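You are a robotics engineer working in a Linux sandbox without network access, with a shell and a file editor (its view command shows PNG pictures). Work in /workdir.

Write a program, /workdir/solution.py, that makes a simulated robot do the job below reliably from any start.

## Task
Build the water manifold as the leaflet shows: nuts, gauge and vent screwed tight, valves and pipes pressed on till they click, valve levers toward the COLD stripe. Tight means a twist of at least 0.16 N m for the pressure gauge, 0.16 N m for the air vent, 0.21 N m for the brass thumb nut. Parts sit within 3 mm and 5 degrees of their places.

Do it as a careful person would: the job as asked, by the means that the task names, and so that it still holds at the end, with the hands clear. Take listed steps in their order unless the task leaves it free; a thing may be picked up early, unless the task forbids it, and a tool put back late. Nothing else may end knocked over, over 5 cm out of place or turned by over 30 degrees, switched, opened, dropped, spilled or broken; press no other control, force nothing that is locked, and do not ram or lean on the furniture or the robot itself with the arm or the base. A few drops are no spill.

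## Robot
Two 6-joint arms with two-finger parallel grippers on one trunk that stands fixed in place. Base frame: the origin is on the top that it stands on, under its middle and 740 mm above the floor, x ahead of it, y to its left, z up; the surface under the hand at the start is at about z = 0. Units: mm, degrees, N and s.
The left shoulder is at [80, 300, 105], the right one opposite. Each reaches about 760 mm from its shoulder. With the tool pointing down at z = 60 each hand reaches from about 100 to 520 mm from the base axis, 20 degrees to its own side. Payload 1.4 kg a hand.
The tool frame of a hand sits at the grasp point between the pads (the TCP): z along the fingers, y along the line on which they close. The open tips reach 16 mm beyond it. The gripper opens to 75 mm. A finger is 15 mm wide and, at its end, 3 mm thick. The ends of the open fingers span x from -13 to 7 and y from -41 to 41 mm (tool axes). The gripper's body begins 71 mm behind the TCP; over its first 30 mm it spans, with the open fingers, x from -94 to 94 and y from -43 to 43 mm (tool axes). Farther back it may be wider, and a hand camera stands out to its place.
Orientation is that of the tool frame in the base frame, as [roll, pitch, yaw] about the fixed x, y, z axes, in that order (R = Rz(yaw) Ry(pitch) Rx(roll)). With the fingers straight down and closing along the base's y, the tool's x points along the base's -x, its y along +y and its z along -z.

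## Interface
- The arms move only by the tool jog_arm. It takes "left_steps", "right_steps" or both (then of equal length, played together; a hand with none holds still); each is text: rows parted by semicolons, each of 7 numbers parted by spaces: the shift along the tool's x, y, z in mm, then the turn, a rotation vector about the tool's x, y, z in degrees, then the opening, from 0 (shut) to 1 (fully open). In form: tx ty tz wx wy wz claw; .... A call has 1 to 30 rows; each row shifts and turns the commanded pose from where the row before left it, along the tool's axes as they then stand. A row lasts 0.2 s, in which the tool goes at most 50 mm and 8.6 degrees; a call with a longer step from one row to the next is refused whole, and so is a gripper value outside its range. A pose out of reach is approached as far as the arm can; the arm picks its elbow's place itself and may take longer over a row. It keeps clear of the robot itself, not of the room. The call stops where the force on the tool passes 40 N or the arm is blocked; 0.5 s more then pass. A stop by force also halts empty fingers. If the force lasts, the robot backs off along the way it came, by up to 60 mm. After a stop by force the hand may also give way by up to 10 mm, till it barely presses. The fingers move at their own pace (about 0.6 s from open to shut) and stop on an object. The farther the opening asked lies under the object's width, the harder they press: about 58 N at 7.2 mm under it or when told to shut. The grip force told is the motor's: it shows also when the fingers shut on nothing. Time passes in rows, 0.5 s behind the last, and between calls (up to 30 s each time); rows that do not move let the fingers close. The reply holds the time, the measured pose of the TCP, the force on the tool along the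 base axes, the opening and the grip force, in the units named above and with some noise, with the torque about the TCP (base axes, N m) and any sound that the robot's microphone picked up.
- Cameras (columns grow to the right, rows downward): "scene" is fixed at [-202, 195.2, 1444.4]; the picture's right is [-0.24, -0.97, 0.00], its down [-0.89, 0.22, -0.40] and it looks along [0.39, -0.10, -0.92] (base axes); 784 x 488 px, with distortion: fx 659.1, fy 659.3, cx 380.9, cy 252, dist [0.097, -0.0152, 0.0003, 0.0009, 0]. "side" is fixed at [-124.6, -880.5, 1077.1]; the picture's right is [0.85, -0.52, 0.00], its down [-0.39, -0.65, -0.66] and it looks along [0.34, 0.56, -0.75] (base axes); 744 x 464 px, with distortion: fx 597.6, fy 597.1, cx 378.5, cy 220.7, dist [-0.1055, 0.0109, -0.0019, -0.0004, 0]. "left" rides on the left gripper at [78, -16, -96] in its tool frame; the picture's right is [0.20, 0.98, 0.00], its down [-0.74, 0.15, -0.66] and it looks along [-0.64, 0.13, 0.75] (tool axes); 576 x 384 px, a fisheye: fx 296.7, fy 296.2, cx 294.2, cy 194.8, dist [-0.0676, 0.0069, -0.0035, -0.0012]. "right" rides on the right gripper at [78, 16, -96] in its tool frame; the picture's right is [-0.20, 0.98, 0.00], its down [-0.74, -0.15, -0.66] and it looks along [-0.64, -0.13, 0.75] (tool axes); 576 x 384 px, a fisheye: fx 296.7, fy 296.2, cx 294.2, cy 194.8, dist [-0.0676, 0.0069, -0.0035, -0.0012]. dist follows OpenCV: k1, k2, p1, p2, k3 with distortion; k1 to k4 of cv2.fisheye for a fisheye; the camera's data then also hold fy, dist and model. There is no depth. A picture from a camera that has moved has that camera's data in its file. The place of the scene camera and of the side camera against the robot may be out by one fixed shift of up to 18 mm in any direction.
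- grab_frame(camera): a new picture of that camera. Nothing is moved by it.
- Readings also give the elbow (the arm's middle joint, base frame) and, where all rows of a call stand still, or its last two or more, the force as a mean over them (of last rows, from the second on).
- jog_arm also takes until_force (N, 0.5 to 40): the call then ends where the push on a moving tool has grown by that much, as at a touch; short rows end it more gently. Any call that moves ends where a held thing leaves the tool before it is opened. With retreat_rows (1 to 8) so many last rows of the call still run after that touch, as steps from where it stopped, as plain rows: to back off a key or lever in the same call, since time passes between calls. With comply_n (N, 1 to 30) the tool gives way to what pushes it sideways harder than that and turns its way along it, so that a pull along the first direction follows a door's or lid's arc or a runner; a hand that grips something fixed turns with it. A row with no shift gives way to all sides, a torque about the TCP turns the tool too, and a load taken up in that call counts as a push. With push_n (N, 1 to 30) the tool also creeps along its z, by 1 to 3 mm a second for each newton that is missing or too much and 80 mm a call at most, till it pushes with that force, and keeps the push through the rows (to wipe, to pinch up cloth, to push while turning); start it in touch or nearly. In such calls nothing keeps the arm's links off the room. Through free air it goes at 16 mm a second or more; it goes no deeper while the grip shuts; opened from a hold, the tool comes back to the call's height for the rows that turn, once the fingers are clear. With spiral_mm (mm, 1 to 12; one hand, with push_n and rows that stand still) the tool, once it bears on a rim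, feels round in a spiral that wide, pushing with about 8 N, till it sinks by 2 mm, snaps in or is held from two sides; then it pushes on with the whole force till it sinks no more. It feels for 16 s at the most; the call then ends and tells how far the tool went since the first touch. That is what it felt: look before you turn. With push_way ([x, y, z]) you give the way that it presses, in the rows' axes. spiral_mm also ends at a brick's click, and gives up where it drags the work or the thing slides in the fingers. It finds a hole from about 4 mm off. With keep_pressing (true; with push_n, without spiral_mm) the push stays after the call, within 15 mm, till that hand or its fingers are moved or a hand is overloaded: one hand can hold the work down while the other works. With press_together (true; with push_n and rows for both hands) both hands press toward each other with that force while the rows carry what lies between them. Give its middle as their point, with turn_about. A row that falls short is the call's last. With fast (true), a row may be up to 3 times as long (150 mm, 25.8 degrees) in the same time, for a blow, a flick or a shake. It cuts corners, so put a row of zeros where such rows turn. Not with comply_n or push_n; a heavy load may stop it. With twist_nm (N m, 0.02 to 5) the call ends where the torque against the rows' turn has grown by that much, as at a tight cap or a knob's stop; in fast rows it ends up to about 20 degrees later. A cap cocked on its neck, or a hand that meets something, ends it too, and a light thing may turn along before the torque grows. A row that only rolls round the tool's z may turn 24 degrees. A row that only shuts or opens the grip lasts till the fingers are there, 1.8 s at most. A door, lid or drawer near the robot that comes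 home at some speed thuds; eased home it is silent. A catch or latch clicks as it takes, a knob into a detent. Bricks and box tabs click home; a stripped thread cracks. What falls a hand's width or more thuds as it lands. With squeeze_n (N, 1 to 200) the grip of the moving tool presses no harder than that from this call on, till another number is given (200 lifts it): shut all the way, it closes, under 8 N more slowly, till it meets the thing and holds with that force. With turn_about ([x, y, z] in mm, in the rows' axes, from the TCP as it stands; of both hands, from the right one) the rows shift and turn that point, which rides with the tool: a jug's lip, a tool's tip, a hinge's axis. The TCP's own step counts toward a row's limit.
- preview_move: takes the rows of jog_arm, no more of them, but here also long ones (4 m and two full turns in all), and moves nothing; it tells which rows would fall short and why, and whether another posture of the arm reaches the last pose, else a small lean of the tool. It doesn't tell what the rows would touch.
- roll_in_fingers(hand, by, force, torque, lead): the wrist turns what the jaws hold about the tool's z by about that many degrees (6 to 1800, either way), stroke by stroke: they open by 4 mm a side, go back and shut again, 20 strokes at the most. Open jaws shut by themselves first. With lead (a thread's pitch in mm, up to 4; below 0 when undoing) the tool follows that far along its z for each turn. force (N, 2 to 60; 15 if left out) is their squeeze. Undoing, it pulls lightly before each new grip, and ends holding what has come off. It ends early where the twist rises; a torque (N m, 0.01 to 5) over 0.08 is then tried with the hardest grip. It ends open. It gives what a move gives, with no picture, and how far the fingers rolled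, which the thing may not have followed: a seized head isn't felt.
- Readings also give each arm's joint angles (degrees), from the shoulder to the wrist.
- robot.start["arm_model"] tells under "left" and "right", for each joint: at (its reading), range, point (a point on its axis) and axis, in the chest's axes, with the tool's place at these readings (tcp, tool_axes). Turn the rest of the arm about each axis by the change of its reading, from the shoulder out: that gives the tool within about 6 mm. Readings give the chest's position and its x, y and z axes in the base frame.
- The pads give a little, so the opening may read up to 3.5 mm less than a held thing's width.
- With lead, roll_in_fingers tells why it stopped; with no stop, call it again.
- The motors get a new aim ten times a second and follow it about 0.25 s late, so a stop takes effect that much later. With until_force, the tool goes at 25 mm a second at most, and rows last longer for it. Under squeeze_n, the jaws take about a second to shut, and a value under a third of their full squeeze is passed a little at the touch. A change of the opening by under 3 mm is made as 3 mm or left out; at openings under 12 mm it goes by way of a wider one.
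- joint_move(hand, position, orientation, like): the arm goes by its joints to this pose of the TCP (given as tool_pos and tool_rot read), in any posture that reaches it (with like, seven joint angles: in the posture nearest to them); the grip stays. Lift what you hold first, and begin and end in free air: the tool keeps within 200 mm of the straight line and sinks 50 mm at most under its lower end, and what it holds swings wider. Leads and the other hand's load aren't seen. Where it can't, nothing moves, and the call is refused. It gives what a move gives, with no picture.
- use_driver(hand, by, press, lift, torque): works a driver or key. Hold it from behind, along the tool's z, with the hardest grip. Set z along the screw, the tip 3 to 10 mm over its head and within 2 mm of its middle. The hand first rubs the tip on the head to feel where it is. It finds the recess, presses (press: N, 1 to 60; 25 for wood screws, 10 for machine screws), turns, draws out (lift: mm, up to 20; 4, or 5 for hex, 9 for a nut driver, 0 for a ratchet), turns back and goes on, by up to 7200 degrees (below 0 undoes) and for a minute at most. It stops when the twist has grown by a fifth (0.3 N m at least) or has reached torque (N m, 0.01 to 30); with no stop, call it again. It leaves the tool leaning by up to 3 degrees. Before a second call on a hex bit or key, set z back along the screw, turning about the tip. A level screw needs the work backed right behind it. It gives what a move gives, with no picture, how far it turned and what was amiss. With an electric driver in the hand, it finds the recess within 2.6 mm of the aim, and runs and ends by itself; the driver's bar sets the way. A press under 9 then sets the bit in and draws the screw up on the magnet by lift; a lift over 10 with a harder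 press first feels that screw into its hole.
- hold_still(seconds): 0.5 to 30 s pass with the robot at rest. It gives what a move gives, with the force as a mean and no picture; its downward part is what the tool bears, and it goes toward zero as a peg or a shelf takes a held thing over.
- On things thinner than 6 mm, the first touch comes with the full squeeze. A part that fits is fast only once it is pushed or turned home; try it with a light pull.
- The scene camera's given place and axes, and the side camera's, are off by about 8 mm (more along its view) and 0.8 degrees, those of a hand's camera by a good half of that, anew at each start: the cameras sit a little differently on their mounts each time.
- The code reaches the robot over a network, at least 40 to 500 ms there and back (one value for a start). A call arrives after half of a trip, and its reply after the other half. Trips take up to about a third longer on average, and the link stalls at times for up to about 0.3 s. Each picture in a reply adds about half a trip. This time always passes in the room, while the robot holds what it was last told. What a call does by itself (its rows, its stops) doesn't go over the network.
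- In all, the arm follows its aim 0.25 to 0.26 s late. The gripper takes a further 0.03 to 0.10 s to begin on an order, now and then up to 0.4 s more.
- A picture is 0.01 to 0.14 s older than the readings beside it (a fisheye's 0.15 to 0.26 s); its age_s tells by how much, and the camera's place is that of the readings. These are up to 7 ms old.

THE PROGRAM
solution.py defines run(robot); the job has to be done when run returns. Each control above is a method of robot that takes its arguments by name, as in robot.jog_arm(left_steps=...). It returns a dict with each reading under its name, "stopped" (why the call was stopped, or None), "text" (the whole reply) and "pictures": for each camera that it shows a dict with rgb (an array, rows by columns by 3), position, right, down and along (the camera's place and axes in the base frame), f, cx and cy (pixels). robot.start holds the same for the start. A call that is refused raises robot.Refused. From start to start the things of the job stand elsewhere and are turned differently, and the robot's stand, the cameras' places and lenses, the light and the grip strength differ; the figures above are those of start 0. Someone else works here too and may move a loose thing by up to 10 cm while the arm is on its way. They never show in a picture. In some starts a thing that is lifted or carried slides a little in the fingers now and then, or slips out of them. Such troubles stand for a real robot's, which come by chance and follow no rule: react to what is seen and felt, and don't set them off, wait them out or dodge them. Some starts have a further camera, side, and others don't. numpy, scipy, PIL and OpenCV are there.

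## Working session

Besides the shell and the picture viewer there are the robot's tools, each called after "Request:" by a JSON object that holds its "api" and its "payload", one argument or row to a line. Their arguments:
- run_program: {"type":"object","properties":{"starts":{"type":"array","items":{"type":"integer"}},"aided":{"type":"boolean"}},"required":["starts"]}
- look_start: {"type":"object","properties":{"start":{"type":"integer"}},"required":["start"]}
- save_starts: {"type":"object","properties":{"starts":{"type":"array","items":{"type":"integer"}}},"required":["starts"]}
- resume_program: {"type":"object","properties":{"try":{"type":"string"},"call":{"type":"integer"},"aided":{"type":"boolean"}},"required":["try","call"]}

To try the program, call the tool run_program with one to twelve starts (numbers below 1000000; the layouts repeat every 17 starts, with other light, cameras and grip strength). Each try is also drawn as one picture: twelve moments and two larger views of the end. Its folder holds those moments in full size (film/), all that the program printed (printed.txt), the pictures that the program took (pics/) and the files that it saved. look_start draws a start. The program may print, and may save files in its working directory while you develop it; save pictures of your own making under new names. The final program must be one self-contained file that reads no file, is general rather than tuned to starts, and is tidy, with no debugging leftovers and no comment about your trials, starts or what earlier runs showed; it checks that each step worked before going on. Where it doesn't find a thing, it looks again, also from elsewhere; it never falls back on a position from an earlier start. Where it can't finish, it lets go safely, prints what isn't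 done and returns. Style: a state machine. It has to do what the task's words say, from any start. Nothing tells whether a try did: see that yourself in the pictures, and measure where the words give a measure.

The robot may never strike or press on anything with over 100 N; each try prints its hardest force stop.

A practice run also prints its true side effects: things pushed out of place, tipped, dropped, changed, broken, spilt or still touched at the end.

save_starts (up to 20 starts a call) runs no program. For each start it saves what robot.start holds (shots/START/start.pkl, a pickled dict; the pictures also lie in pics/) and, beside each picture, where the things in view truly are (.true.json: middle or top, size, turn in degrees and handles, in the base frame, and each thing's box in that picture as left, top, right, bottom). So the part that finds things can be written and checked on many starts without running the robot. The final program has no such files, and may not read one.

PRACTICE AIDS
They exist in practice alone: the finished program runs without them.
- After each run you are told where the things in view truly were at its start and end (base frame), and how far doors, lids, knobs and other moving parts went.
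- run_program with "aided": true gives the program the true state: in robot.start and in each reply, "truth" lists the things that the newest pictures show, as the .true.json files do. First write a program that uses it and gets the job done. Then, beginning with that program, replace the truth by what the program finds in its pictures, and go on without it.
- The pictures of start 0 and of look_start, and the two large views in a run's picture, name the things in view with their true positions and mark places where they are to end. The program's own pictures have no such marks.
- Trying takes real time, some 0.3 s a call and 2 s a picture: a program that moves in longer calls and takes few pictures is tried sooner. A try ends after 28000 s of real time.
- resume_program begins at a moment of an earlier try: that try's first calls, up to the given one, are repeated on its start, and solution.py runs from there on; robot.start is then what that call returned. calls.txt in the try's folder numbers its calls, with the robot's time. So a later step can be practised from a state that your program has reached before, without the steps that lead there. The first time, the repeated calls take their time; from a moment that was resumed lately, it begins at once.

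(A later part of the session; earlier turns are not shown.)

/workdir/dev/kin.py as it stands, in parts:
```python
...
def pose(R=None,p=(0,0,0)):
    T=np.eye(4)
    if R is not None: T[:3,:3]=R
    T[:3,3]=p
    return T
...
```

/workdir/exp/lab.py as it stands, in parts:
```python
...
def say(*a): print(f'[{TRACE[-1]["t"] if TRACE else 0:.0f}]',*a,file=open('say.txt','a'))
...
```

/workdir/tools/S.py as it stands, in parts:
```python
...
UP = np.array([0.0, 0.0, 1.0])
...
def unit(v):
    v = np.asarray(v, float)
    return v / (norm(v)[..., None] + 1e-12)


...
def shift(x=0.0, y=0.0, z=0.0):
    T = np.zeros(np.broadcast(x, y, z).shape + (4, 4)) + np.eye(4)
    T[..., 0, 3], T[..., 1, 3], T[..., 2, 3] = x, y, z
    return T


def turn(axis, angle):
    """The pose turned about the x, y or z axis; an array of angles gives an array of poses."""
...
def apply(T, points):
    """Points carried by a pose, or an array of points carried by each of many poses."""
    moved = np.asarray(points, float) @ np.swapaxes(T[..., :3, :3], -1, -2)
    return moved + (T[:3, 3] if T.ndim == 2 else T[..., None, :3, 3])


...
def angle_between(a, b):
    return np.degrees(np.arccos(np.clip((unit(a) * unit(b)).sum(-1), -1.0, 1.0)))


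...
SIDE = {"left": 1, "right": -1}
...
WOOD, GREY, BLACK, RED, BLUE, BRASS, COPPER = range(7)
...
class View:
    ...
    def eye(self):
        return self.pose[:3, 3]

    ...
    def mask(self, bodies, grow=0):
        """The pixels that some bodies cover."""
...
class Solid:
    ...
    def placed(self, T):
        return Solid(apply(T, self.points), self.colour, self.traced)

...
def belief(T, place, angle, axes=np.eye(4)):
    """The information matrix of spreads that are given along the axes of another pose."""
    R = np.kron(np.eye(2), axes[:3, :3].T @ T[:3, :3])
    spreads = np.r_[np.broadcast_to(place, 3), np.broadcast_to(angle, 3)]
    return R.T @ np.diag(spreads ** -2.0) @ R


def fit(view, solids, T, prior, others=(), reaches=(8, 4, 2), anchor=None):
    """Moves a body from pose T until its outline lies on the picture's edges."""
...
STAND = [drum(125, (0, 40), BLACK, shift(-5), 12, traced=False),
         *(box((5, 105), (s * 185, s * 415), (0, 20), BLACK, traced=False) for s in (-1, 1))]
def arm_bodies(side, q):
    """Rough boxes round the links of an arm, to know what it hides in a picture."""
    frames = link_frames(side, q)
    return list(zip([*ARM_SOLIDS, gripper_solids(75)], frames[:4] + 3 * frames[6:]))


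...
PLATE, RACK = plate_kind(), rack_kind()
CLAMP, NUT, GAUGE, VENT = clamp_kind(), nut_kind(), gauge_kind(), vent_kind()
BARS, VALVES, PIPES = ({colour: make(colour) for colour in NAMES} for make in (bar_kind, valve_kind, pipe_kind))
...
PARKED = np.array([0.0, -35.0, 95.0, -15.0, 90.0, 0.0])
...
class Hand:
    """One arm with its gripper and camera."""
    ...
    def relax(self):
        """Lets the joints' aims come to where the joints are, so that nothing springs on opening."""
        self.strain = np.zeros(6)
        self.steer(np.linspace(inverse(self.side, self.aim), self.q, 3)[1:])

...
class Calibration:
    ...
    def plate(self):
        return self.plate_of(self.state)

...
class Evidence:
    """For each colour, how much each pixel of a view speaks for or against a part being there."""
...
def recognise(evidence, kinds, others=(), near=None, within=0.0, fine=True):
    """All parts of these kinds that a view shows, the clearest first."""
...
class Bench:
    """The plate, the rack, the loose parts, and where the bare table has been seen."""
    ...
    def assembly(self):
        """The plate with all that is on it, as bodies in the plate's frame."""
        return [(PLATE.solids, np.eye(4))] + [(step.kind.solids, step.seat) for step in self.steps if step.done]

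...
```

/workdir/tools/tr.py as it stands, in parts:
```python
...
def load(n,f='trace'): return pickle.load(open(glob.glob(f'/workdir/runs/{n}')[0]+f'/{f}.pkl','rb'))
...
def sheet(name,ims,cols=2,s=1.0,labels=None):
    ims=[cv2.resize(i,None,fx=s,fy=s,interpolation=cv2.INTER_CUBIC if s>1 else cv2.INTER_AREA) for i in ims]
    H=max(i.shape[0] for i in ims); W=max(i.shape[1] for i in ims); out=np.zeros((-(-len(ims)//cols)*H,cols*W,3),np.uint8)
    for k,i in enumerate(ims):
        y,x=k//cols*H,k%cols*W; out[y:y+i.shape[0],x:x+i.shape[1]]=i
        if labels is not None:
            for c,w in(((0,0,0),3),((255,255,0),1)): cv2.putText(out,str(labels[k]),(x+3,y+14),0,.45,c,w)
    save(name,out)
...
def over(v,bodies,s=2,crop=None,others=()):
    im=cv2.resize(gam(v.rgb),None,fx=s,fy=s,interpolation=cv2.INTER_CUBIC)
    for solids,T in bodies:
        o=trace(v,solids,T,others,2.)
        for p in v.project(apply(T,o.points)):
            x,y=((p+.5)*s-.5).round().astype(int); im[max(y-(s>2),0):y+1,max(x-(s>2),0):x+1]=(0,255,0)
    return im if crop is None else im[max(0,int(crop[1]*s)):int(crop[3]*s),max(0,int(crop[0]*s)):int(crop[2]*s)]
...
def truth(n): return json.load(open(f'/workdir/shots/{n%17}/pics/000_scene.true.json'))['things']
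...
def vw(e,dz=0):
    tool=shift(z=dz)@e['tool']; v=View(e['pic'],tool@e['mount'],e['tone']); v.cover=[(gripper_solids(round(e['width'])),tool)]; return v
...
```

```bash
cd /workdir/runs && grep -v -E "hover|look" 012_start0/say.txt | sed -n 11,75p | cut -c1-230 | sed 's/np.float64//g; s/  */ /g'
```

```text
[134] try (0, 0) [-0.8 -0.9 30.3] [-0.7 -1. 20.2] []
[136] laid [ 0.5 0.6 0.4 -0.2 0. 0.1] [ 1.2 -0.7 -0.1]
[141] truth blue banded manifold bar [ 9.3 -37.7 41. ] -92.0 0 [14.0, 68.0]
[145] clamp left grip 18 tilt 10.0 cpu 0.1
[177] offer held 0.8 [ 0.3 0.2 0.6 -0.5 -0.8 0.4] plate 0.66 [-0.1 -1.8 0.1 -0.2 0.2 0.1] miss [-0.3 -0.3 0.7] droop [ 0.06 0.54 -0.3 -0.15 0.09 -0.19] tilt 7.0
[184] peck (0, 0) [ 0.3 -0.8 29.3] [ 0.3 -0.9 21.7] in []
[190] peck (1.5, 0) [ 0.7 -0.6 29.2] [ 1. -0.6 21.8] in []
[197] peck (3, 0) [ 2.6 -1. 28.5] [ 3. -1.2 21.6] in []
[202] peck (-1.5, 0) [-2.3 0.3 28.1] [-2.6 0.1 22. ] in []
[208] peck (-3, 0) [-3.3 -0.8 29.2] [-2.5 -1.2 22.2] in []
[215] peck (0, 1.5) [-0.6 0.6 27.6] [-1. 1. 21.9] in []
[222] peck (0, 3) [-1.1 2.2 29.1] [-1.4 2.2 22. ] in []
[226] peck (0, -1.5) [-0.2 -1.5 28.8] [-0.1 -2.3 22.1] in []
[231] peck (0, -3) [-0.1 -2.6 28.8] [ 0.5 -3.2 22.1] in []
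[244] wiggle (4, 0) 3 3 [ 4. -0.9 29.8] [ 2.7 -0.3 23.6] [ 1.6 1.5 17. ] []
[257] wiggle (0, 4) 3 3 [-0.9 3. 28.2] [ 0.7 4.4 25.7] [ 1.4 2.9 19.2] []
[268] wiggle (-4, 0) 2 3 [-4. -0.7 28.9] [-4.2 -0.8 26.6] [-0.1 0.8 21.4] []
[279] wiggle (0, -4) 2 2 [-0.3 -3.8 29.8] [-0.5 -4.4 26.8] [-3.2 -4. 22.2] []
[284] try (0, 0) [-0.6 -0.2 30.3] [ 0. 0.1 18.9] []
[285] laid [-0.2 -0.1 0.1 0.3 0.1 -0.1] [1.1 0. 3.1]
[290] truth clamp bar [-128.1 -0.5 48. ] -93.0 0 [42.0, 54.0]
[296] nut left grip 4 tilt 0.0 cpu 0.2
[308] arc -340.0 200
[318] offer held 0.7 [-0.2 0. 0.2 0. 0.2 -0. ] plate 0.67 [ 0.5 -1. -0.3 -0.2 0.1 0.3] miss [-0.6 0.5 -0.2] droop [ 0.06 0.95 -0.91 0.01 0.13 -0.09] tilt 0.0
[323] peck (0, 0) [-0.1 -0.4 17.8] [ 0.1 0.3 10.4] in []
[328] peck (1.5, 0) [ 0.8 -0.4 17.6] [ 0.5 -0.1 11.3] -- []
[334] peck (3, 0) [ 2.7 -1.2 17.1] [ 2.7 -0.1 12.1] -- []
[339] peck (-1.5, 0) [-2.3 0.5 17. ] [-2.6 0.3 11.9] -- []
[343] peck (-3, 0) [-4. -0.2 17.2] [-3.7 -0.6 11.8] -- []
[350] peck (0, 1.5) [ 0.1 1.5 16.9] [-0.1 0.9 7.7] in []
[354] peck (0, 3) [-0.6 2.2 15.8] [0. 1.2 8.1] in []
[359] peck (0, -1.5) [-0.1 -1.1 16. ] [-0.5 -1. 11.8] -- []
[363] peck (0, -3) [-0.8 -2.8 16.8] [-1.5 -2.4 12. ] -- []
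[370] down [-0.1 -1.2 16.7] [ 0.1 -1.4 12. ] ([67.0, 81.0], 51.0, 0)
[382] stroke 0 [(12.0, 0.23, -0.1), (12.2, 0.16, 0.6), (12.1, 0.04, 0.4), (6.6, 0.08, 0.5), (6.4, 0.17, 0.6)] [ 1.1 -0.8 6.5] ([61.0, 75.0], -148.0, 0)
[403] stroke 1 [(6.5, 0.15, 0.2), (6.4, 0.18, 0.7), (6.3, 0.06, 0.5), (5.8, 0.11, 0.7), (5.9, 0.04, 0.6)] [1.9 2.1 6.1] ([60.0, 74.0], 9.0, 0)
[424] stroke 2 [(6.0, 0.15, 0.1), (6.1, 0.19, 0.9), (5.7, 0.05, 0.4), (5.8, -0.01, 0.4), (5.3, 0.16, 0.8)] [1.4 1.4 5.5] ([60.0, 74.0], 171.0, 0)
[445] stroke 3 [(5.1, 0.14, 0.2), (4.8, 0.12, 0.5), (4.8, 0.12, 0.8), (4.5, 0.01, 0.4), (4.0, 0.03, 0.6)] [1.7 1.5 4.1] ([59.0, 73.0], -30.0, 0)
[466] stroke 4 [(3.9, 0.33, 0.3), (3.4, 0.21, 0.7), (3.0, 0.09, 0.6), (2.9, -0.0, 0.6), (2.6, -0.07, 0.5)] [1.7 1.2 2.5] ([58.0, 72.0], 140.0, 0)
[487] stroke 5 [(1.5, 0.21, 0.4), (1.4, 0.17, 0.7), (1.1, 0.08, 0.5), (1.1, 0.07, 0.7), (1.1, 0.0, 0.6)] [0.9 0.9 1.2] ([58.0, 72.0], -60.0, 0)
[508] stroke 6 [(0.0, 0.26, 0.6), (-0.2, 0.36, 0.8), (-0.4, 0.08, 0.6), (-0.6, 0.01, 0.6), (-0.6, -0.19, 0.4)] [ 1.2 -0.1 -0.8] ([57.0, 71.0], 97.0, 0)
[532] stroke 7 [(14.2, -0.29, -0.4, 'stops so far: 1, the hardest at 40 N'), (14.3, -0.35, 0.1, 'stops so far: 1, the hardest at 40 N'), (14.5, -0.11, 0.1, 'stops so far: 1, the hardest at 40 N'), (14.4, 0.05, -0.1, 'stops so fa
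[552] stroke 8 [(6.5, -0.04, -0.1, 'stops so far: 1, the hardest at 40 N'), (6.2, -0.12, 0.0, 'stops so far: 1, the hardest at 40 N'), (6.0, -0.02, 0.1, 'stops so far: 1, the hardest at 40 N'), (5.8, 0.13, 0.3, 'stops so far: 1,
[558] truth brass thumb nut [-127.1 0.6 63. ] -109.0 0 [56.0, 70.0]
[567] gauge right grip 12 tilt 0.0 cpu 0.2
[576] arc -190.0 200
[591] offer held 0.71 [-0.1 -0.1 0.1 -0. 0.2 -0.1] plate 0.69 [-0.3 -0.2 -0.2 -0.2 0.3 0.2] miss [-0.8 -0.5 0.2] droop [0. 0. 0. 0. 0. 0.] tilt 1.0
[599] down [-0.8 0.9 11.6] [-0.2 1.8 6.3] ([53.0, 89.0], -162.0, 1)
[610] stroke 0 [(5.8, 0.17, 0.9, 'stops so far: 1, the hardest at 40 N'), (5.7, 0.09, 0.9, 'stops so far: 1, the hardest at 40 N'), (5.8, 0.1, 0.6, 'stops so far: 1, the hardest at 40 N'), (5.8, 0.24, 0.7, 'stops so far: 1, the 
[631] stroke 1 [(7.0, 0.15, 0.2, 'stops so far: 1, the hardest at 40 N'), (6.9, 0.03, 0.3, 'stops so far: 1, the hardest at 40 N'), (6.9, 0.09, 0.6, 'stops so far: 1, the hardest at 40 N'), (6.7, 0.2, 0.7, 'stops so far: 1, the 
[652] stroke 2 [(5.2, 0.05, -0.1, 'stops so far: 1, the hardest at 40 N'), (5.2, 0.12, 0.7, 'stops so far: 1, the hardest at 40 N'), (5.0, 0.11, 0.8, 'stops so far: 1, the hardest at 40 N'), (4.5, 0.09, 0.6, 'stops so far: 1, th
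[657] truth pressure gauge [ 84.4 -38.1 68. ] -39.0 0 [51.0, 86.0]
[664] vent right grip 23 tilt 24.0 cpu 0.7
[690] down None [ 1.9 0.7 0.7 0.2 0.1 -0.1] tilt 57.0 [-0.5 2.4 4.3]
[693] vent right grip 12 tilt 0.0 cpu 0.0
[707] arc -185.0 200
[718] offer held 0.59 [ 0.3 0.1 -0.1 0.1 -0.4 0. ] plate 0.63 [-0.4 0.2 0.8 -0.4 0.4 0.1] miss [ 0.4 0.4 -1.3] droop [ 0.06 -0.14 0.09 0.03 0.06 0.12] tilt 1.0
[724] down [-0.5 0.2 10.2] [-0. 0.8 6.6] ([53.0, 109.0], -58.0, 0)
[769] roll [-0. 5. -2.3] 29.1 ['stops so far: 1, the hardest at 40 N', 'fingers rolled: 243.0', 'strokes: 5', 'stopped: the arm has no room for the strokes'] ([52.0, 107.0], 59.0, 0)
[772] jm [-0.2 -0.2 0.9 -0. -0.3 -0.1] ['stops so far: 1, the hardest at 40 N']
```

```bash
cd /workdir/runs && ls -la --time-style=full-iso ../solution.py 012_start*/say.txt 012_start0/film.png 011_start0/film.png | awk '{print $7,$9}' | cut -c1-8,19-; f(){ sed "s/np.float64//g; s/  */ /g; s/,\? \?'stops so far[^']*'//g" | cut -c1-200; }; grep -E "stroke" 012_start0/say.txt | tail -5 | f; echo; grep -v -E "hover|look" 012_start1/say.txt | sed -n '11,$p' | f; echo; grep -v -E "hover|look" 012_start5/say.txt | sed -n '12,$p' | f
```

```text
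11:28:38 ../solution.py
00:00:00 011_start0/film.png
00:00:00 012_start0/film.png
12:41:05 012_start0/say.txt
12:05:04 012_start1/say.txt
12:28:04 012_start13/say.txt
11:58:43 012_start5/say.txt
[552] stroke 8 [(6.5, -0.04, -0.1), (6.2, -0.12, 0.0), (6.0, -0.02, 0.1), (5.8, 0.13, 0.3), (5.5, 0.22, 0.5)] [2.1 3.1 5.8] ([56.0, 70.0], -109.0, 0)
[610] stroke 0 [(5.8, 0.17, 0.9), (5.7, 0.09, 0.9), (5.8, 0.1, 0.6), (5.8, 0.24, 0.7), (5.2, 0.35, 1.1)] [-0.4 0.6 5.5] ([53.0, 88.0], -1.0, 0)
[631] stroke 1 [(7.0, 0.15, 0.2), (6.9, 0.03, 0.3), (6.9, 0.09, 0.6), (6.7, 0.2, 0.7), (6.2, 0.38, 1.0)] [-1.6 1.8 6.6] ([52.0, 87.0], 160.0, 0)
[652] stroke 2 [(5.2, 0.05, -0.1), (5.2, 0.12, 0.7), (5.0, 0.11, 0.8), (4.5, 0.09, 0.6), (4.2, 0.21, 0.7)] [-1.3 1.3 4.7] ([51.0, 86.0], -39.0, 0)
[769] roll [-0. 5. -2.3] 29.1 [, 'fingers rolled: 243.0', 'strokes: 5', 'stopped: the arm has no room for the strokes'] ([52.0, 107.0], 59.0, 0)

[138] laid [-0.1 -0.4 0.8 0.1 -0.2 0.1] [ 3.8 -2.1 1.8]
[143] truth blue banded manifold bar [ 9.3 -38.2 41. ] -89.0 0 [14.0, 68.0]
[153] gauge right grip 12 tilt 0.0 cpu 0.2
[173] arc -185.0 200
[188] offer held 0.69 [ 0. 0. -0.1 0.1 -0.1 0.1] plate 0.67 [ 0.4 0. -0.8 0.3 0.1 0. ] miss [ 2.3 -0.4 0.3] droop [ 0.46 0.52 0.38 0.34 -0.1 0.03] tilt 1.0
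[194] down [ 1.2 -0. 12.5] [1.3 0.4 7.4] ([54.0, 89.0], -19.0, 0)
[231] roll [ 0.2 0.3 -0.5] 38.6 ['fingers rolled: 234.0', 'strokes: 5', 'stopped: the arm has no room for the strokes'] ([52.0, 87.0], 108.0, 0)
[234] jm [-5.5 -2.1 5.7 0.8 -1.9 -0. ] []
[238] SETBACK the right arm was stopped: stopped in row 16 (right hand): the arm was blocked; the commanded pose is now the measured one
[243] blue pipe right grip 6 tilt 0.0 cpu 0.3
[282] down None [ -22.5 -279. -1.6 -10. 1.4 -37.2] tilt 12.0 [ 2.6 -7.3 0. ]
[285] SETBACK the right arm does not reach
[292] red valve left grip 68 tilt 35.0 cpu 0.9
[294] SETBACK the right arm was stopped: stopped in row 6 (right hand): the force on the tool passed its limit at 40 N (the readings are from after the stop); the commanded pose is now the measured on
[304] red pipe right grip 6 tilt 0.0 cpu 0.4
[332] down None [-5.7 5.9 0. 1.5 0.3 0.1] tilt 0.0 [ 0.5 -1.6 4.4]
[336] red pipe left grip 7 tilt 10.0 cpu 0.0
[369] offer held 0.9 [-0.1 -0. -0. 0. -0. 0. ] plate 0.55 [ 0.7 -0.6 0.7 0.1 0.3 0.7] miss [ 0.2 -0.8 -0.9] droop [ 0.08 1.14 -1.03 0.29 0.1 0.1 ] tilt 9.0
[373] try (0, 0) [-0.5 -0.7 23.1] [ 0.6 -0.9 9.9] []
[374] down [ 0.6 0.2 2.3 -0. 0.1 0.2] [2.1 0.5 1.7] []
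[376] press 4 [-1.3 1. -1.5 0.2 0.5 0.2] [0.8 0.1 0. ] [-3. 1. -3.8] []
[377] press 8 [-4.5 1.6 -8.4 0.4 1.5 0.3] [-1.9 0. -0.7] [ 1.9 -1.6 -0.7] []
[379] press 12 [ -6.1 2. -15.3 0.5 2.4 0.3] [-2.1 0.8 -0.7] [ 3.5 -2.9 0.4] []
[380] press 17 [ -4.6 2.2 -18.5 0.7 2.5 0.5] [-1.8 0.3 2.7] [ 2.9 -1.1 -3.2] []
[381] press 22 [ -4.5 2.1 -18.9 0.7 2.7 0.5] [-2.1 1.4 8.1] [ 0.6 -0.4 -9.3] []
[383] press 28 [ -4.4 2.1 -19.7 0.8 2.7 0.5] [-0.3 0.8 14.7] [ 1.4 -0.2 -14.5] []
[384] press 34 [ -4.3 2.1 -20.1 0.8 2.8 0.3] [-2.9 1.1 18.8] [ 0.4 -0. -20.7] []
[386] pull [-0.1 1.1 7.4 0.1 -1.2 0.3] []
[391] truth red pipe tail [201.9 109. 49. ] -108.0 9 [7.0, 90.0]

[127] truth blue banded manifold bar [ 8.8 -36.8 41. ] -66.0 0 [14.0, 68.0]
[137] clamp left grip 5 tilt 21.0 cpu 0.1
[160] offer held 0.92 [-0. 0. 0.3 0. -0.1 0. ] plate 0.6 [ 0.1 -0.7 -0.5 -0. 0.3 -0.2] miss [0.1 0.7 0.6] droop [ 0.27 0.14 -0.15 0.36 0.18 0.43] tilt 19.0
[168] peck (0, 0) [ 0.5 -0.3 29.9] [ 0.2 0. 19.1] in []
[172] peck (1.5, 0) [ 1.5 -0.8 28.6] [ 1. -0.6 18.2] in []
[177] peck (3, 0) [ 2.1 -0.5 29.1] [ 2.1 -0.5 23.1] -- []
[182] peck (-1.5, 0) [-1.2 -0.9 29.8] [-1.7 -0.8 23.4] -- []
[186] peck (-3, 0) [-3.2 0.1 29.3] [-3.6 0.4 23.6] -- []
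[193] peck (0, 1.5) [ 0.1 0.2 29. ] [ 0.2 1.6 19.8] in []
[198] peck (0, 3) [-0.1 2. 29.2] [ 0. 3.7 23.4] -- []
[202] peck (0, -1.5) [ 0.2 -0.8 29.6] [-0.1 -0.2 18.9] in []
[207] peck (0, -3) [-0.2 -2.3 29.1] [-0.6 -2.2 23.7] -- []
[217] wiggle (4, 0) 3 3 [ 3.6 -0.2 28.3] [ 3.2 -0.1 25.7] [ 4.2 1.3 23.3] []
[228] wiggle (0, 4) 3 3 [-0.4 3.2 29.4] [ 0.8 4.7 23.7] [10.1 2.3 23.9] []
[239] wiggle (-4, 0) 2 3 [-3.6 0.8 29.1] [-4. 0.8 24.7] [ 2.4 -1.4 24. ] []
[250] wiggle (0, -4) 2 2 [ 0.8 -3.6 29.1] [ 0.2 -3.7 24.5] [ 5.8 -2.7 23.8] []
[256] try (0, 0) [-0.6 -0.6 29.2] [-0.3 -0.3 18.4] []
[258] laid [-0.1 0.5 -0.2 0.2 0.2 0.1] [1. 1. 2.6]
[262] truth clamp bar [-127.1 -0.3 48. ] -66.0 0 [42.0, 54.0]
[266] nut left grip 4 tilt 0.0 cpu 0.1
[275] arc -340.0 200
[284] offer held 0.72 [-0.1 -0. 0.1 -0. 0.1 0. ] plate 0.7 [ 0.4 -1.1 -0.7 -0.3 0.2 -0. ] miss [-0.4 1. -0.5] droop [0.18 0. 0.07 0.03 0.1 0.28] tilt 0.0
[290] down [-0.3 0.9 16.7] [ 0. 1.4 11.3] ([65.0, 80.0], -32.0, 1)
[322] roll [-1.7 4.2 2.6] 26.9 ['fingers rolled: 235.0', 'strokes: 5', 'stopped: the arm has no room for the strokes'] ([61.0, 75.0], 97.0, 0)
[324] jm [-2.2 -1.1 8.4 0.5 -1.2 -0.2] []
[328] SETBACK the left arm was stopped: stopped in row 15 (left hand): the held thing left the tool; the commanded pose is now the measured one
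```

```bash
cd /workdir/runs && f(){ sed "s/np.float64//g; s/  */ /g; s/,\? \?'stops so far[^']*'//g" | cut -c1-170; }; grep -v -E "hover|look" 012_start13/say.txt | sed -n '13,$p' | f
```

```text
[142] red valve right grip 88 tilt 0.0 cpu 0.6
[168] down None [-1.4 -0.1 0.8 -0.1 -0.2 -0. ] tilt 0.0 [ 0.4 -0.7 7. ]
[171] red valve right grip 122 tilt 35.0 cpu 0.5
[192] down None [-0.1 -0.2 3.1 0.1 0.2 0.3] tilt 55.0 [-0.4 -0.9 0.7]
[195] red valve left grip 3 tilt 0.0 cpu 0.0
[220] offer held 0.67 [ 0.4 0. -0.4 -0.1 -0. 0.1] plate 0.62 [-1. -1. -0.6 -0. 0.1 -0. ] miss [ 0.4 -0.8 -1.4] droop [0. 0. 0. 0. 0. 0.] tilt 1.0
[225] peck (0, 0) [ 0.8 -0.6 20.9] [-0.6 -0.6 13.7] in []
[230] peck (1.5, 0) [ 2.2 0.1 21.6] [ 0.1 -0.2 13.6] in []
[235] peck (3, 0) [ 3.8 0.1 21.9] [ 3.7 0.1 21.4] -- []
[241] peck (-1.5, 0) [-1.2 0.6 21.4] [-0.3 -0.6 14.2] in []
[248] peck (-3, 0) [-3.5 -0.1 22.9] [-0.8 -0.9 14.4] in []
[253] peck (0, 1.5) [-0.5 1.1 23.5] [-0.2 -0.4 14.4] in []
[258] peck (0, 3) [-0.7 2.9 23.4] [-0.4 -0.1 14.3] in []
[263] peck (0, -1.5) [-0.8 -0.9 23.5] [-0. -0.2 14.1] in []
[267] peck (0, -3) [ 0.2 -2.3 23. ] [-0.8 -1.1 13.7] in []
[281] wiggle (4, 0) 3 3 [ 2.9 0.6 22.1] [ 3.1 0.3 22. ] [ 2.2 -0.6 14.8] []
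[292] wiggle (0, 4) 3 3 [-0.1 3. 23.4] [ 0.3 2.8 21.7] [ 2. 0.8 15. ] []
[298] try (0, 0) [-0. -0.4 22.9] [ 1.4 -1.4 14.2] []
[300] down [-0.1 -0.2 9.6 0.1 -0.4 0. ] [1.3 0.1 6.7] []
[301] press 4 [-0.2 0.2 7.3 0.2 -0.2 0. ] [0.7 1.1 9.5] [ -1.8 0.6 -12.3] []
[302] press 8 [-0.4 0.5 6.8 0.3 -0.1 0. ] [ 0.5 1.9 11.8] [ -1.9 0.7 -16.1] []
[304] press 12 [-0.5 0.6 5.5 0.3 -0. -0.1] [ 1.5 -0.4 16.3] [ -2.1 0.4 -19. ] []
[305] press 17 [-0.6 0.5 4.5 0.4 0.2 -0. ] [-1. 2.2 18.2] [ -1.8 1.8 -23.6] []
[306] press 22 [-0.8 0.8 0.2 0.4 0.7 0.1] [ 0.7 1. 23.2] [ -3.3 3.4 -26. ] ['heard: snap']
[307] pull [-0.5 -1.5 2.6 -0.2 0.5 0.1] []
[312] truth red shutoff valve [-83. 31.8 76. ] -51.0 1 [48.0, 105.0]
[321] red pipe right grip 8 tilt 19.0 cpu 0.2
[342] offer held 0.81 [-0.4 -0.1 0.2 -0.2 0.5 0.1] plate 0.57 [ 0.7 1.3 0.8 -0.1 0.2 0. ] miss [-0.2 -0.4 0.3] droop [0. 0. 0. 0. 0. 0.] tilt 20.0
[346] peck (0, 0) [-0.2 0.6 20.2] [0.5 1.1 8. ] in []
[353] peck (1.5, 0) [ 0.6 0.9 20.9] [ 1.7 2.5 16. ] -- []
[360] peck (3, 0) [ 2. 0.5 22.7] [ 2.7 2.2 17.4] -- []
[365] peck (-1.5, 0) [-0.9 0.1 21.8] [0.7 0.9 9.5] in []
[370] peck (-3, 0) [-1.9 -0. 22.1] [-2.2 0.2 18.1] -- []
[374] peck (0, 1.5) [-0.1 1.3 21.5] [0.3 2. 9.6] in []
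[381] peck (0, 3) [ 0.4 2.5 20.2] [ 0.2 2.9 16.2] -- []
[388] peck (0, -1.5) [-0.9 -0.7 21.8] [-0.8 1.3 9.3] in []
[395] peck (0, -3) [-1.9 -3.3 22.6] [-1.4 -2.3 17.4] -- []
[409] wiggle (4, 0) 3 3 [ 2.4 1.2 23.1] [ 4.3 -0. 17.9] [ 5.6 -1.6 17.4] []
[419] wiggle (0, 4) 3 3 [ 0.3 3.5 21.2] [ 0.1 2.7 15.9] [ 0.8 -0.1 0.5] []
[427] try (0, 0) [-1.1 0.7 23. ] [-0.4 0.9 11.6] []
[428] down [ 0. 0.3 0.6 0. 0.5 -0. ] [2.3 3.3 1.7] []
[429] press 4 [-0.6 0.2 -2.2 0. 0.7 -0.1] [1.3 1.5 2.9] [ -5.9 -12.8 -10.1] []
[430] press 8 [-0.9 -0.1 -2.7 -0. 0.8 -0. ] [-0.1 -1.5 5.7] [ -5.8 -12.8 -13.9] []
[432] press 12 [-1.2 -0.5 -3.5 -0.1 0.8 -0. ] [ 0.5 -0.5 10.6] [ -3.9 -8.7 -15. ] []
[433] press 17 [-1.8 -0.5 -3.8 -0.1 0.9 -0.1] [ 1.1 2.8 15.8] [ -3.6 -7.2 -19.1] []
[434] press 22 [-3.3 -0.5 -5.7 -0.2 1.3 -0.1] [-1.4 -2.7 17.2] [ -2.5 -6.1 -22.6] ['heard: snap']
[436] pull [ 0.5 0.3 -2. -0. 0.1 -0.2] []
[441] truth red pipe tail [-83.7 37.5 123. ] -37.0 0 [83.0, 163.0]
[445] SETBACK no grip
[449] blue pipe right grip 7 tilt 10.0 cpu 0.2
[470] offer held 0.88 [-0.4 -0. 0.3 0. 0.2 0. ] plate 0.52 [ 0.8 0.8 0.9 -0.1 -0.1 -0.1] miss [ 0.5 -0.6 -0.6] droop [0. 0. 0. 0. 0. 0.] tilt 10.0
[474] try (0, 0) [ 0.6 0.2 20.1] [0.3 0.3 7.5] []
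[475] down [-0.1 0.3 -0.5 -0.1 0.3 -0.1] [1.2 5.9 2. ] []
[476] press 4 [-2.4 -1. -5.8 -0.5 0.9 -0.1] [ 0.4 -1.7 -0.9] [-0.1 1.2 0.4] []
[477] press 8 [ -5.6 -1.3 -12.7 -0.6 2.2 -0.1] [ 0.4 -2.4 -0.1] [-0. 2.1 -0.1] []
[478] press 12 [ -5.7 -1.5 -18. -0.7 2.9 -0.1] [-0.2 0.1 3. ] [-0.9 -0.8 -3.4] []
[480] press 17 [ -5.7 -1.4 -18.4 -0.7 2.9 -0.2] [1.7 2.6 9.7] [-0.5 0.1 -7.7] []
[481] press 22 [ -5.7 -1.8 -18.9 -0.8 3. -0.2] [-0.4 0. 13.1] [ -0.7 -0.7 -12.9] []
[482] press 28 [ -5.8 -1.8 -19.4 -0.8 3.1 -0.2] [ 0.8 0.2 18.7] [ -0.9 -1.4 -19.1] []
[483] press 34 [ -5.9 -1.6 -20.3 -0.8 3.2 -0.1] [-1.2 -0.4 23.8] [ -0.7 -1.3 -24.6] []
[485] pull [ 1.3 0.5 6. -0.1 -1. 0. ] []
[489] truth red pipe tail [-84.3 36.7 123. ] -37.0 0 [83.0, 163.0]
[495] red valve right grip 106 tilt 0.0 cpu 0.7
[514] down None [ 3.3 1.4 -2. 0.1 -0.3 0. ] tilt 1.0 [ 0.6 -0.1 6.1]
[517] red valve right grip 122 tilt 35.0 cpu 0.7
[548] down None [-1.5 -0.3 1.8 0.4 0.5 0.1] tilt 55.0 [0. 1.1 0.6]
[552] red valve left grip 45 tilt 0.0 cpu 0.0
[575] offer held 0.68 [ 0.3 -0. -0.3 -0.5 -0.1 -0.3] plate 0.64 [ 1.3 -0.1 -1. 0.3 -0.4 0.1] miss [ 0.6 -0.6 -1.2] droop [0. 0. 0. 0. 0. 0.] tilt 0.0
[579] try (0, 0) [ 0.3 -0.9 21.6] [-1. 1. 14.5] []
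[580] down [ 0.1 0.1 10.8 -0. 0. -0.2] [ 3.4 -2.5 6.9] []
[582] press 4 [ 0.3 0.1 8. -0. -0.1 -0.2] [ 2.7 -3.7 11.1] [ -8.5 9.5 -12.9] []
[583] press 8 [ 0.1 0. 7.5 -0. -0.2 -0.2] [ 0.1 -1.3 10.3] [ -6.8 7.6 -15.6] []
[584] press 12 [ 0.1 -0. 6.5 -0. -0.3 -0.2] [ 2.2 -1.8 16.8] [ -5. 5.3 -17.8] []
[585] press 17 [-0. -0.2 5.8 0.1 -0.3 -0.2] [-0.6 -0.9 18.5] [ -3.9 4.6 -21.9] []
[586] press 22 [ 0.4 -0.5 3.6 -0. -0.2 -0.3] [-0.5 -0.2 21. ] [ -4.1 4.5 -25.6] []
[588] press 28 [ 0.2 -0.5 0.4 -0. -0.1 -0.2] [-1.2 -0.4 26.1] [ -2.3 1.9 -28.5] ['heard: snap']
[589] pull [-1.4 -0.1 3.3 0.1 -0.1 -0.3] []
[593] truth red shutoff valve [-28. 30.8 76. ] -52.0 1 [48.0, 104.0]
[602] red pipe right grip 8 tilt 19.0 cpu 0.2
[626] offer held 0.78 [ 0.1 0. -0.1 -0.2 0.1 0.1] plate 0.5 [ 0.7 0.8 -0.2 0.1 0. 0.2] miss [-1.1 0.5 0.5] droop [-0.06 0.21 -0.48 0.4 -0.03 0.05] tilt 20.0
[632] try (0, 0) [-1.6 0.1 21.5] [-0.9 1. 8.2] []
[633] down [ 0.3 -0.4 0.8 -0. 0. -0.1] [2.2 2.4 0.9] []
[634] press 4 [-0.3 -0.4 -1.3 -0. 0.1 -0. ] [-0.1 -0.3 2.3] [-1.2 -0.7 -2.8] []
[636] press 8 [-0.7 -0.4 -1.8 -0. 0.2 -0. ] [-1.1 -1. 6.7] [-0.8 -0.3 -6.3] []
[637] press 12 [-1.1 -1.1 -2.2 -0.2 0.2 -0.1] [ 2. 3.5 13.2] [ 1. 1.7 -8.7] []
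[638] press 17 [-2.4 -0.8 -3.3 -0.1 0.8 -0. ] [-1. -3.6 13.3] [ -2.4 -3.2 -16.8] []
[639] press 22 [-2.8 -0.9 -4.1 -0.1 1. -0.2] [-0.9 -1.6 18.1] [ -3. -4. -22.1] []
[640] press 28 [-5.7 -1.1 -8.6 -0.1 1.9 -0.2] [-0.9 -1.6 21.2] [ -2.1 -3.2 -25.8] []
[642] press 34 [ -5.8 -1.2 -11.7 -0.1 2.1 -0.2] [ 1.6 2.3 29.6] [ -0.8 -0.7 -28.9] ['heard: snap']
[643] pull [ 0.7 -0.1 -1.6 0.1 -0.1 -0.3] []
[648] truth red pipe tail [-84.3 36.7 123. ] -37.0 0 [83.0, 163.0]
```

```bash
cd /workdir
cd tools && cat > t11.py <<'E'
from tr import *
import re
def rel(e,kind,seat,done,plate):
    v=vw(e); B=Bench()
    for i in done: B.steps[i].done=True
    solids=[s.placed(T) for ss,T in B.assembly() for s in ss]
    T=plate@seat; f=fit(v,kind.solids,T,belief(T,3,(.3,.3,5)),[(solids,plate)],(14,8,4,2,2)); v.cover.append((kind.solids,f.pose))
    p=fit(v,solids,plate,belief(plate,(3,3,1.5),(.3,.3,.8)),reaches=(10,6,3,2))
    d=f.pose[:3,3]-(p.pose@seat)[:3,3]; los=unit(f.pose[:3,3]-v.eye); a=unit(los*[1,1,0]); b=np.cross(UP,a)
    return f"part {f.score:.2f} plate {p.score:.2f} ahead {d@a:.1f} left {d@b:.1f} up {d[2]:.1f} along-los {d@los:.1f} steep {angle_between(los,-UP):.0f} plateXY {(plate[:3,:3].T@d)[:2].round(1)} pz {(p.pose@seat)[2,3]-seat[2,3]:.1f}",v,[(solids,p.pose),(kind.solids,f.pose)]
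ims=[]
for run,t,kind,seat,done in [('012_start0',141,BARS[BLUE],shift(0,-37.5,14),(0,)),('012_start0',290,CLAMP,shift(-128,0,42),(0,1)),('012_start5',262,CLAMP,shift(-128,0,42),(0,1)),
  ('012_start0',382,NUT,shift(-128,0,61),(0,1,2)),('012_start0',403,NUT,shift(-128,0,60.3),(0,1,2)),('012_start0',610,GAUGE,shift(84,-37.5,52.8),(0,1,2)),('012_start0',657,GAUGE,shift(84,-37.5,51.2),(0,1,2)),
  ('012_start13',312,VALVES[RED],shift(-84,37.5,48),(0,1)),('012_start13',593,VALVES[RED],shift(-28,37.5,48),(0,1,8)),('012_start13',441,PIPES[RED],shift(-84,37.5,83),(0,1,8))]:
    e=min((e for e in load(run,'log') if 'tool' in e),key=lambda e:abs(e['t']-t))
    x=[float(a) for a in re.findall(r'-?[\d.]+',open(f'../runs/{run}/say.txt').readlines()[1].split('[')[-1])]; plate=shift(*x[:2])@turn('z',x[2])
    s,v,b=rel(e,kind,seat,done,plate); print(run,t,kind.name,s); ims.append(over(v,b[:1],1.5,(90,0,490,300),b[1:]))
sheet('a',[ims[i] for i in (1,3,5,7,8,9)],3)
E
python t11.py
```

```text
012_start0 141 blue bar part 0.58 plate 0.76 ahead 0.8 left -0.0 up -0.6 along-los 0.9 steep 29 plateXY [0.8 0.2] pz 1.3
012_start0 290 clamp part 0.58 plate 0.61 ahead 0.8 left 0.5 up -2.4 along-los 2.5 steep 31 plateXY [-0.7  0.7] pz 1.2
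012_start5 262 clamp part 0.76 plate 0.59 ahead -0.3 left -0.3 up -0.7 along-los 0.3 steep 45 plateXY [ 0.4 -0.3] pz 0.4
012_start0 382 nut part 0.83 plate 0.49 ahead 0.6 left -0.5 up -0.9 along-los 1.1 steep 37 plateXY [ 0.6 -0.5] pz 0.4
012_start0 403 nut part 0.81 plate 0.51 ahead 0.9 left -0.4 up -1.6 along-los 1.8 steep 38 plateXY [ 0.9 -0.3] pz 1.0
012_start0 610 gauge part 0.56 plate 0.70 ahead 0.2 left 0.3 up -0.3 along-los 0.3 steep 33 plateXY [-0.1  0.3] pz 1.0
012_start0 657 gauge part 0.70 plate 0.69 ahead -0.1 left 0.2 up -0.5 along-los 0.4 steep 28 plateXY [-0.2  0.1] pz 1.0
012_start13 312 red valve part 0.62 plate 0.64 ahead -0.5 left -1.2 up 1.0 along-los -1.1 steep 26 plateXY [ 1.2 -0.2] pz 1.0
012_start13 593 red valve part 0.67 plate 0.57 ahead -1.7 left -0.9 up 2.4 along-los -2.9 steep 26 plateXY [-1.4 -1.3] pz -0.1
012_start13 441 red pipe part 0.92 plate 0.54 ahead 2.5 left 0.1 up -2.3 along-los 3.3 steep 37 plateXY [-1.   2.3] pz 1.1
```

View /workdir/v/a.png

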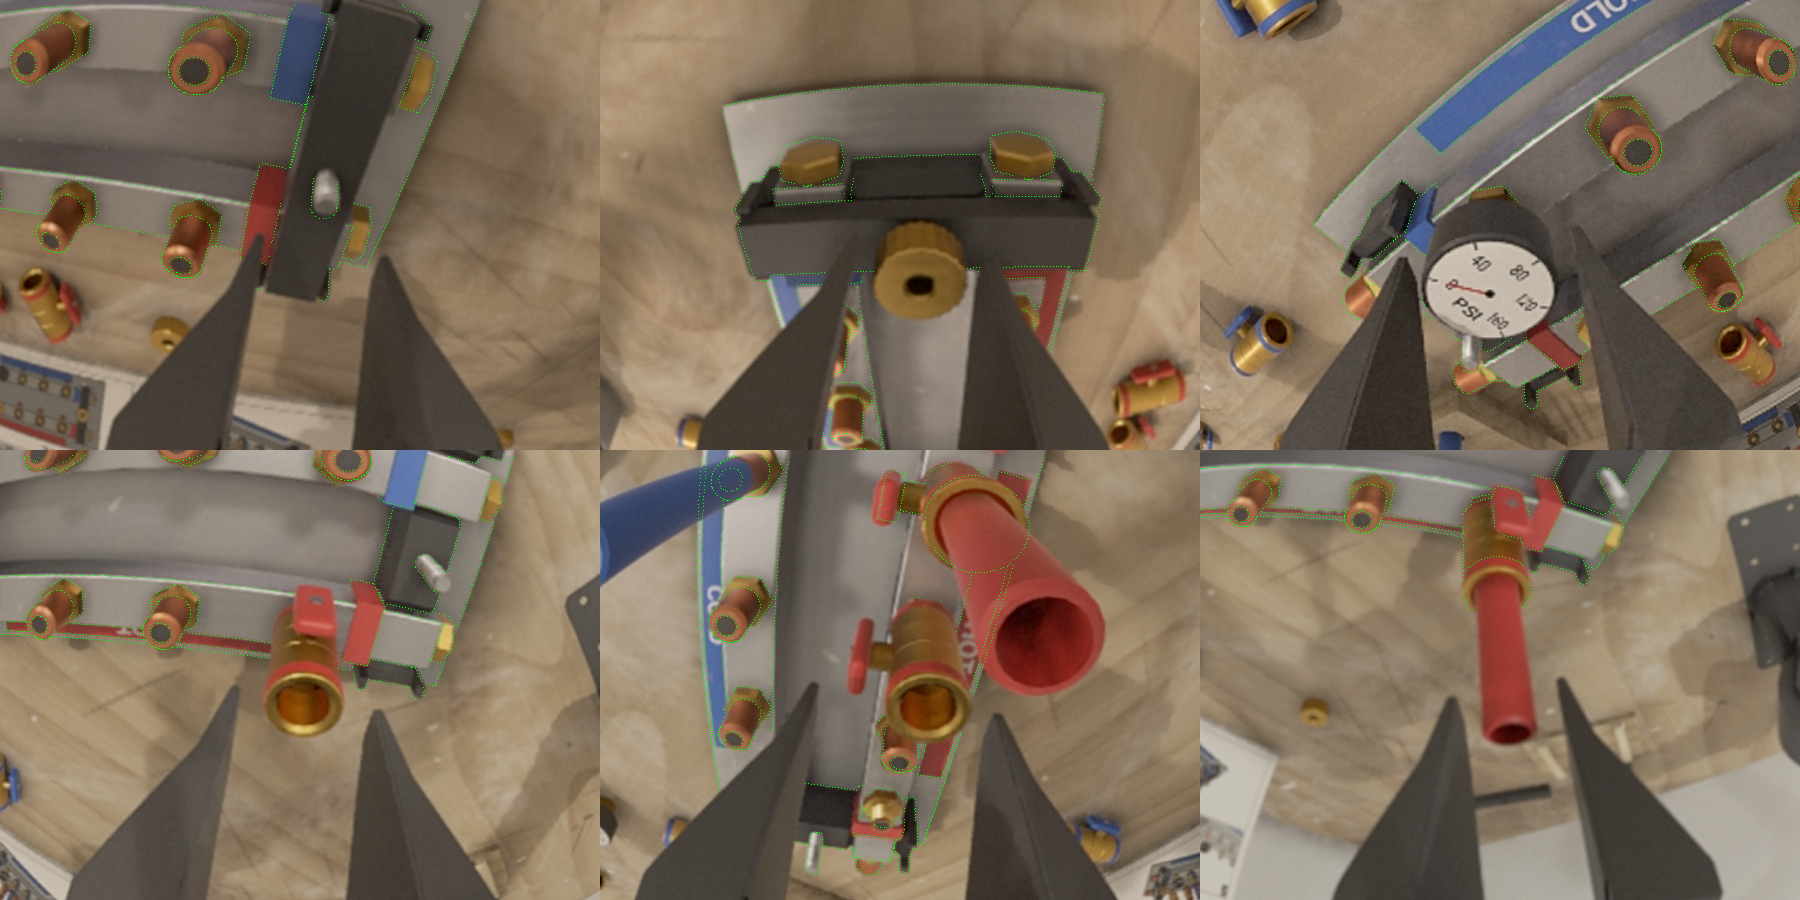

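```bash
cd /workdir
cd tools && python - <<'E'
from tr import *
import time
for n,foot,top,fw,tw in ((5,565,825,425,543),(13,550,800,425,538)):
    p=load(f'010_start{n}','log')[0]['pic']; c=np.array(p['position']); s=tw/fw; z=c[2]*(1-1/s); x=c[0]+(top-c[0])/s; print(c,z,x-foot,np.degrees(np.arctan2(x-foot,z)))
K=[CLAMP,NUT,GAUGE,VENT,*BARS.values(),*VALVES.values(),RACK]
for n in (9,):
    L=load(f'010_start{n}','log'); t=[t for t in truth(n) if 'backplate' in t['name']][0]; P=shift(*t['centre'][:2])@turn('z',t['yaw'])
    for e in L:
        if e['tag']=='survey':
            v=vw(e); v.cover+=[(STAND,np.eye(4))]+arm_bodies(-SIDE[e['hand']],PARKED)+arm_bodies(SIDE[e['hand']],e['q'])[:2]; t0=time.time(); ev=Evidence(v,v.mask([(PLATE.solids,P)],3)); F=recognise(ev,K,[(PLATE.solids,P)])
            print(e['hand'],v.eye.round(),round(time.time()-t0,1),'; '.join(f"{s.kind.name} {apply(s.fit.pose,s.kind.middle).round().astype(int).tolist()} {s.share:.1f} {s.fit.score:.2f}" for s in F))
    print([(t['name'][:9],[round(x) for x in t['centre']]) for t in truth(n)])
E
```

```text
[ 347.3  380.5 1159.6] 251.9941068139963 156.19042357274407 31.791370016161355
[ 378.4  379.2 1158.8] 243.39107806691445 161.44832713754647 33.55746514348373
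right [ 227. -337.  363.] 1.8 rack [422, -242, 42] 0.9 0.72; red valve [166, -190, 11] 0.6 0.80; vent [105, -178, 16] 0.6 0.82; nut [447, -73, 14] 0.7 0.82; nut [428, 9, 7] 0.5 0.75
right [ 242. -373.  321.] 2.1 nut [181, -280, 7] 0.7 0.43; vent [104, -177, 15] 0.6 0.65
right [ 329. -509.  333.] 0.3 
right [ 270. -618.  355.] 0.4 
right [ 306. -160.  383.] 4.3 clamp [-235, 113, 35] 0.9 0.37; clamp [-395, 138, 35] 0.6 0.42; red valve [407, 156, 11] 0.4 0.80; nut [574, -223, 14] 0.6 0.52; red valve [168, -187, 11] 0.4 0.79
right [ 477. -411.  456.] 0.6 nut [580, -229, 14] 0.8 0.46
left [233. 333. 360.] 2.4 blue bar [293, 347, 29] 0.5 0.68; nut [441, 564, 7] 0.9 0.86; nut [396, 417, 7] 0.8 0.69; nut [414, 155, 14] 0.8 0.48; vent [443, -21, 15] 0.6 0.50
left [282. 612. 354.] 2.1 red bar [163, 603, 28] 0.6 0.77
left [403. 202. 347.] 3.7 clamp [-220, -114, 35] 0.8 0.38; clamp [-394, -153, 35] 0.8 0.54; clamp [-424, 81, 6] 0.7 0.48; clamp [-424, 207, 6] 0.6 0.49; clamp [-389, -293, 21] 0.6 0.56; nut [171, -192, 7] 0.8 0.51; nut [199, -285, 7] 0.6 0.73; red valve [408, 155, 12] 0.5 0.70; vent [441, -70, 14] 0.5 0.49
left [344. 496. 332.] 2.7 red bar [163, 603, 28] 0.4 0.69; clamp [301, 495, 36] 0.7 0.68; clamp [473, 529, 11] 0.8 0.64; nut [438, 562, 7] 0.8 0.63; nut [392, 416, 7] 0.8 0.60
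left [340. 390. 350.] 2.0 blue bar [291, 346, 28] 0.5 0.71; clamp [295, 495, 23] 0.7 0.80; nut [439, 561, 7] 0.9 0.83; nut [394, 416, 7] 0.8 0.90
left [406. 149. 366.] 3.2 rack [430, -236, 43] 0.8 0.84; blue bar [291, 346, 27] 0.5 0.66; clamp [292, 511, 8] 0.5 0.83; nut [393, 417, 7] 0.9 0.84; nut [581, -223, 14] 0.8 0.59; nut [439, 565, 7] 0.7 0.61; vent [412, 160, 13] 0.4 0.43; nut [450, -68, 7] 0.5 0.62
[('manifold ', [272, 107, 34]), ('red bande', [165, 604, 27]), ('blue band', [291, 347, 27]), ('clamp bar', [296, 495, 22]), ('clamp bar', [475, 528, 11]), ('brass thu', [439, 561, 7]), ('brass thu', [393, 416, 7]), ('pressure ', [634, -102, 18]), ('air vent', [105, -173, 15]), ('red shuto', [575, -217, 11]), ('red shuto', [166, -186, 11]), ('red shuto', [407, 156, 11]), ('blue shut', [425, 1, 11]), ('blue shut', [445, -75, 11]), ('blue shut', [192, -285, 11]), ('red pipe ', [439, -145, 48])]
```

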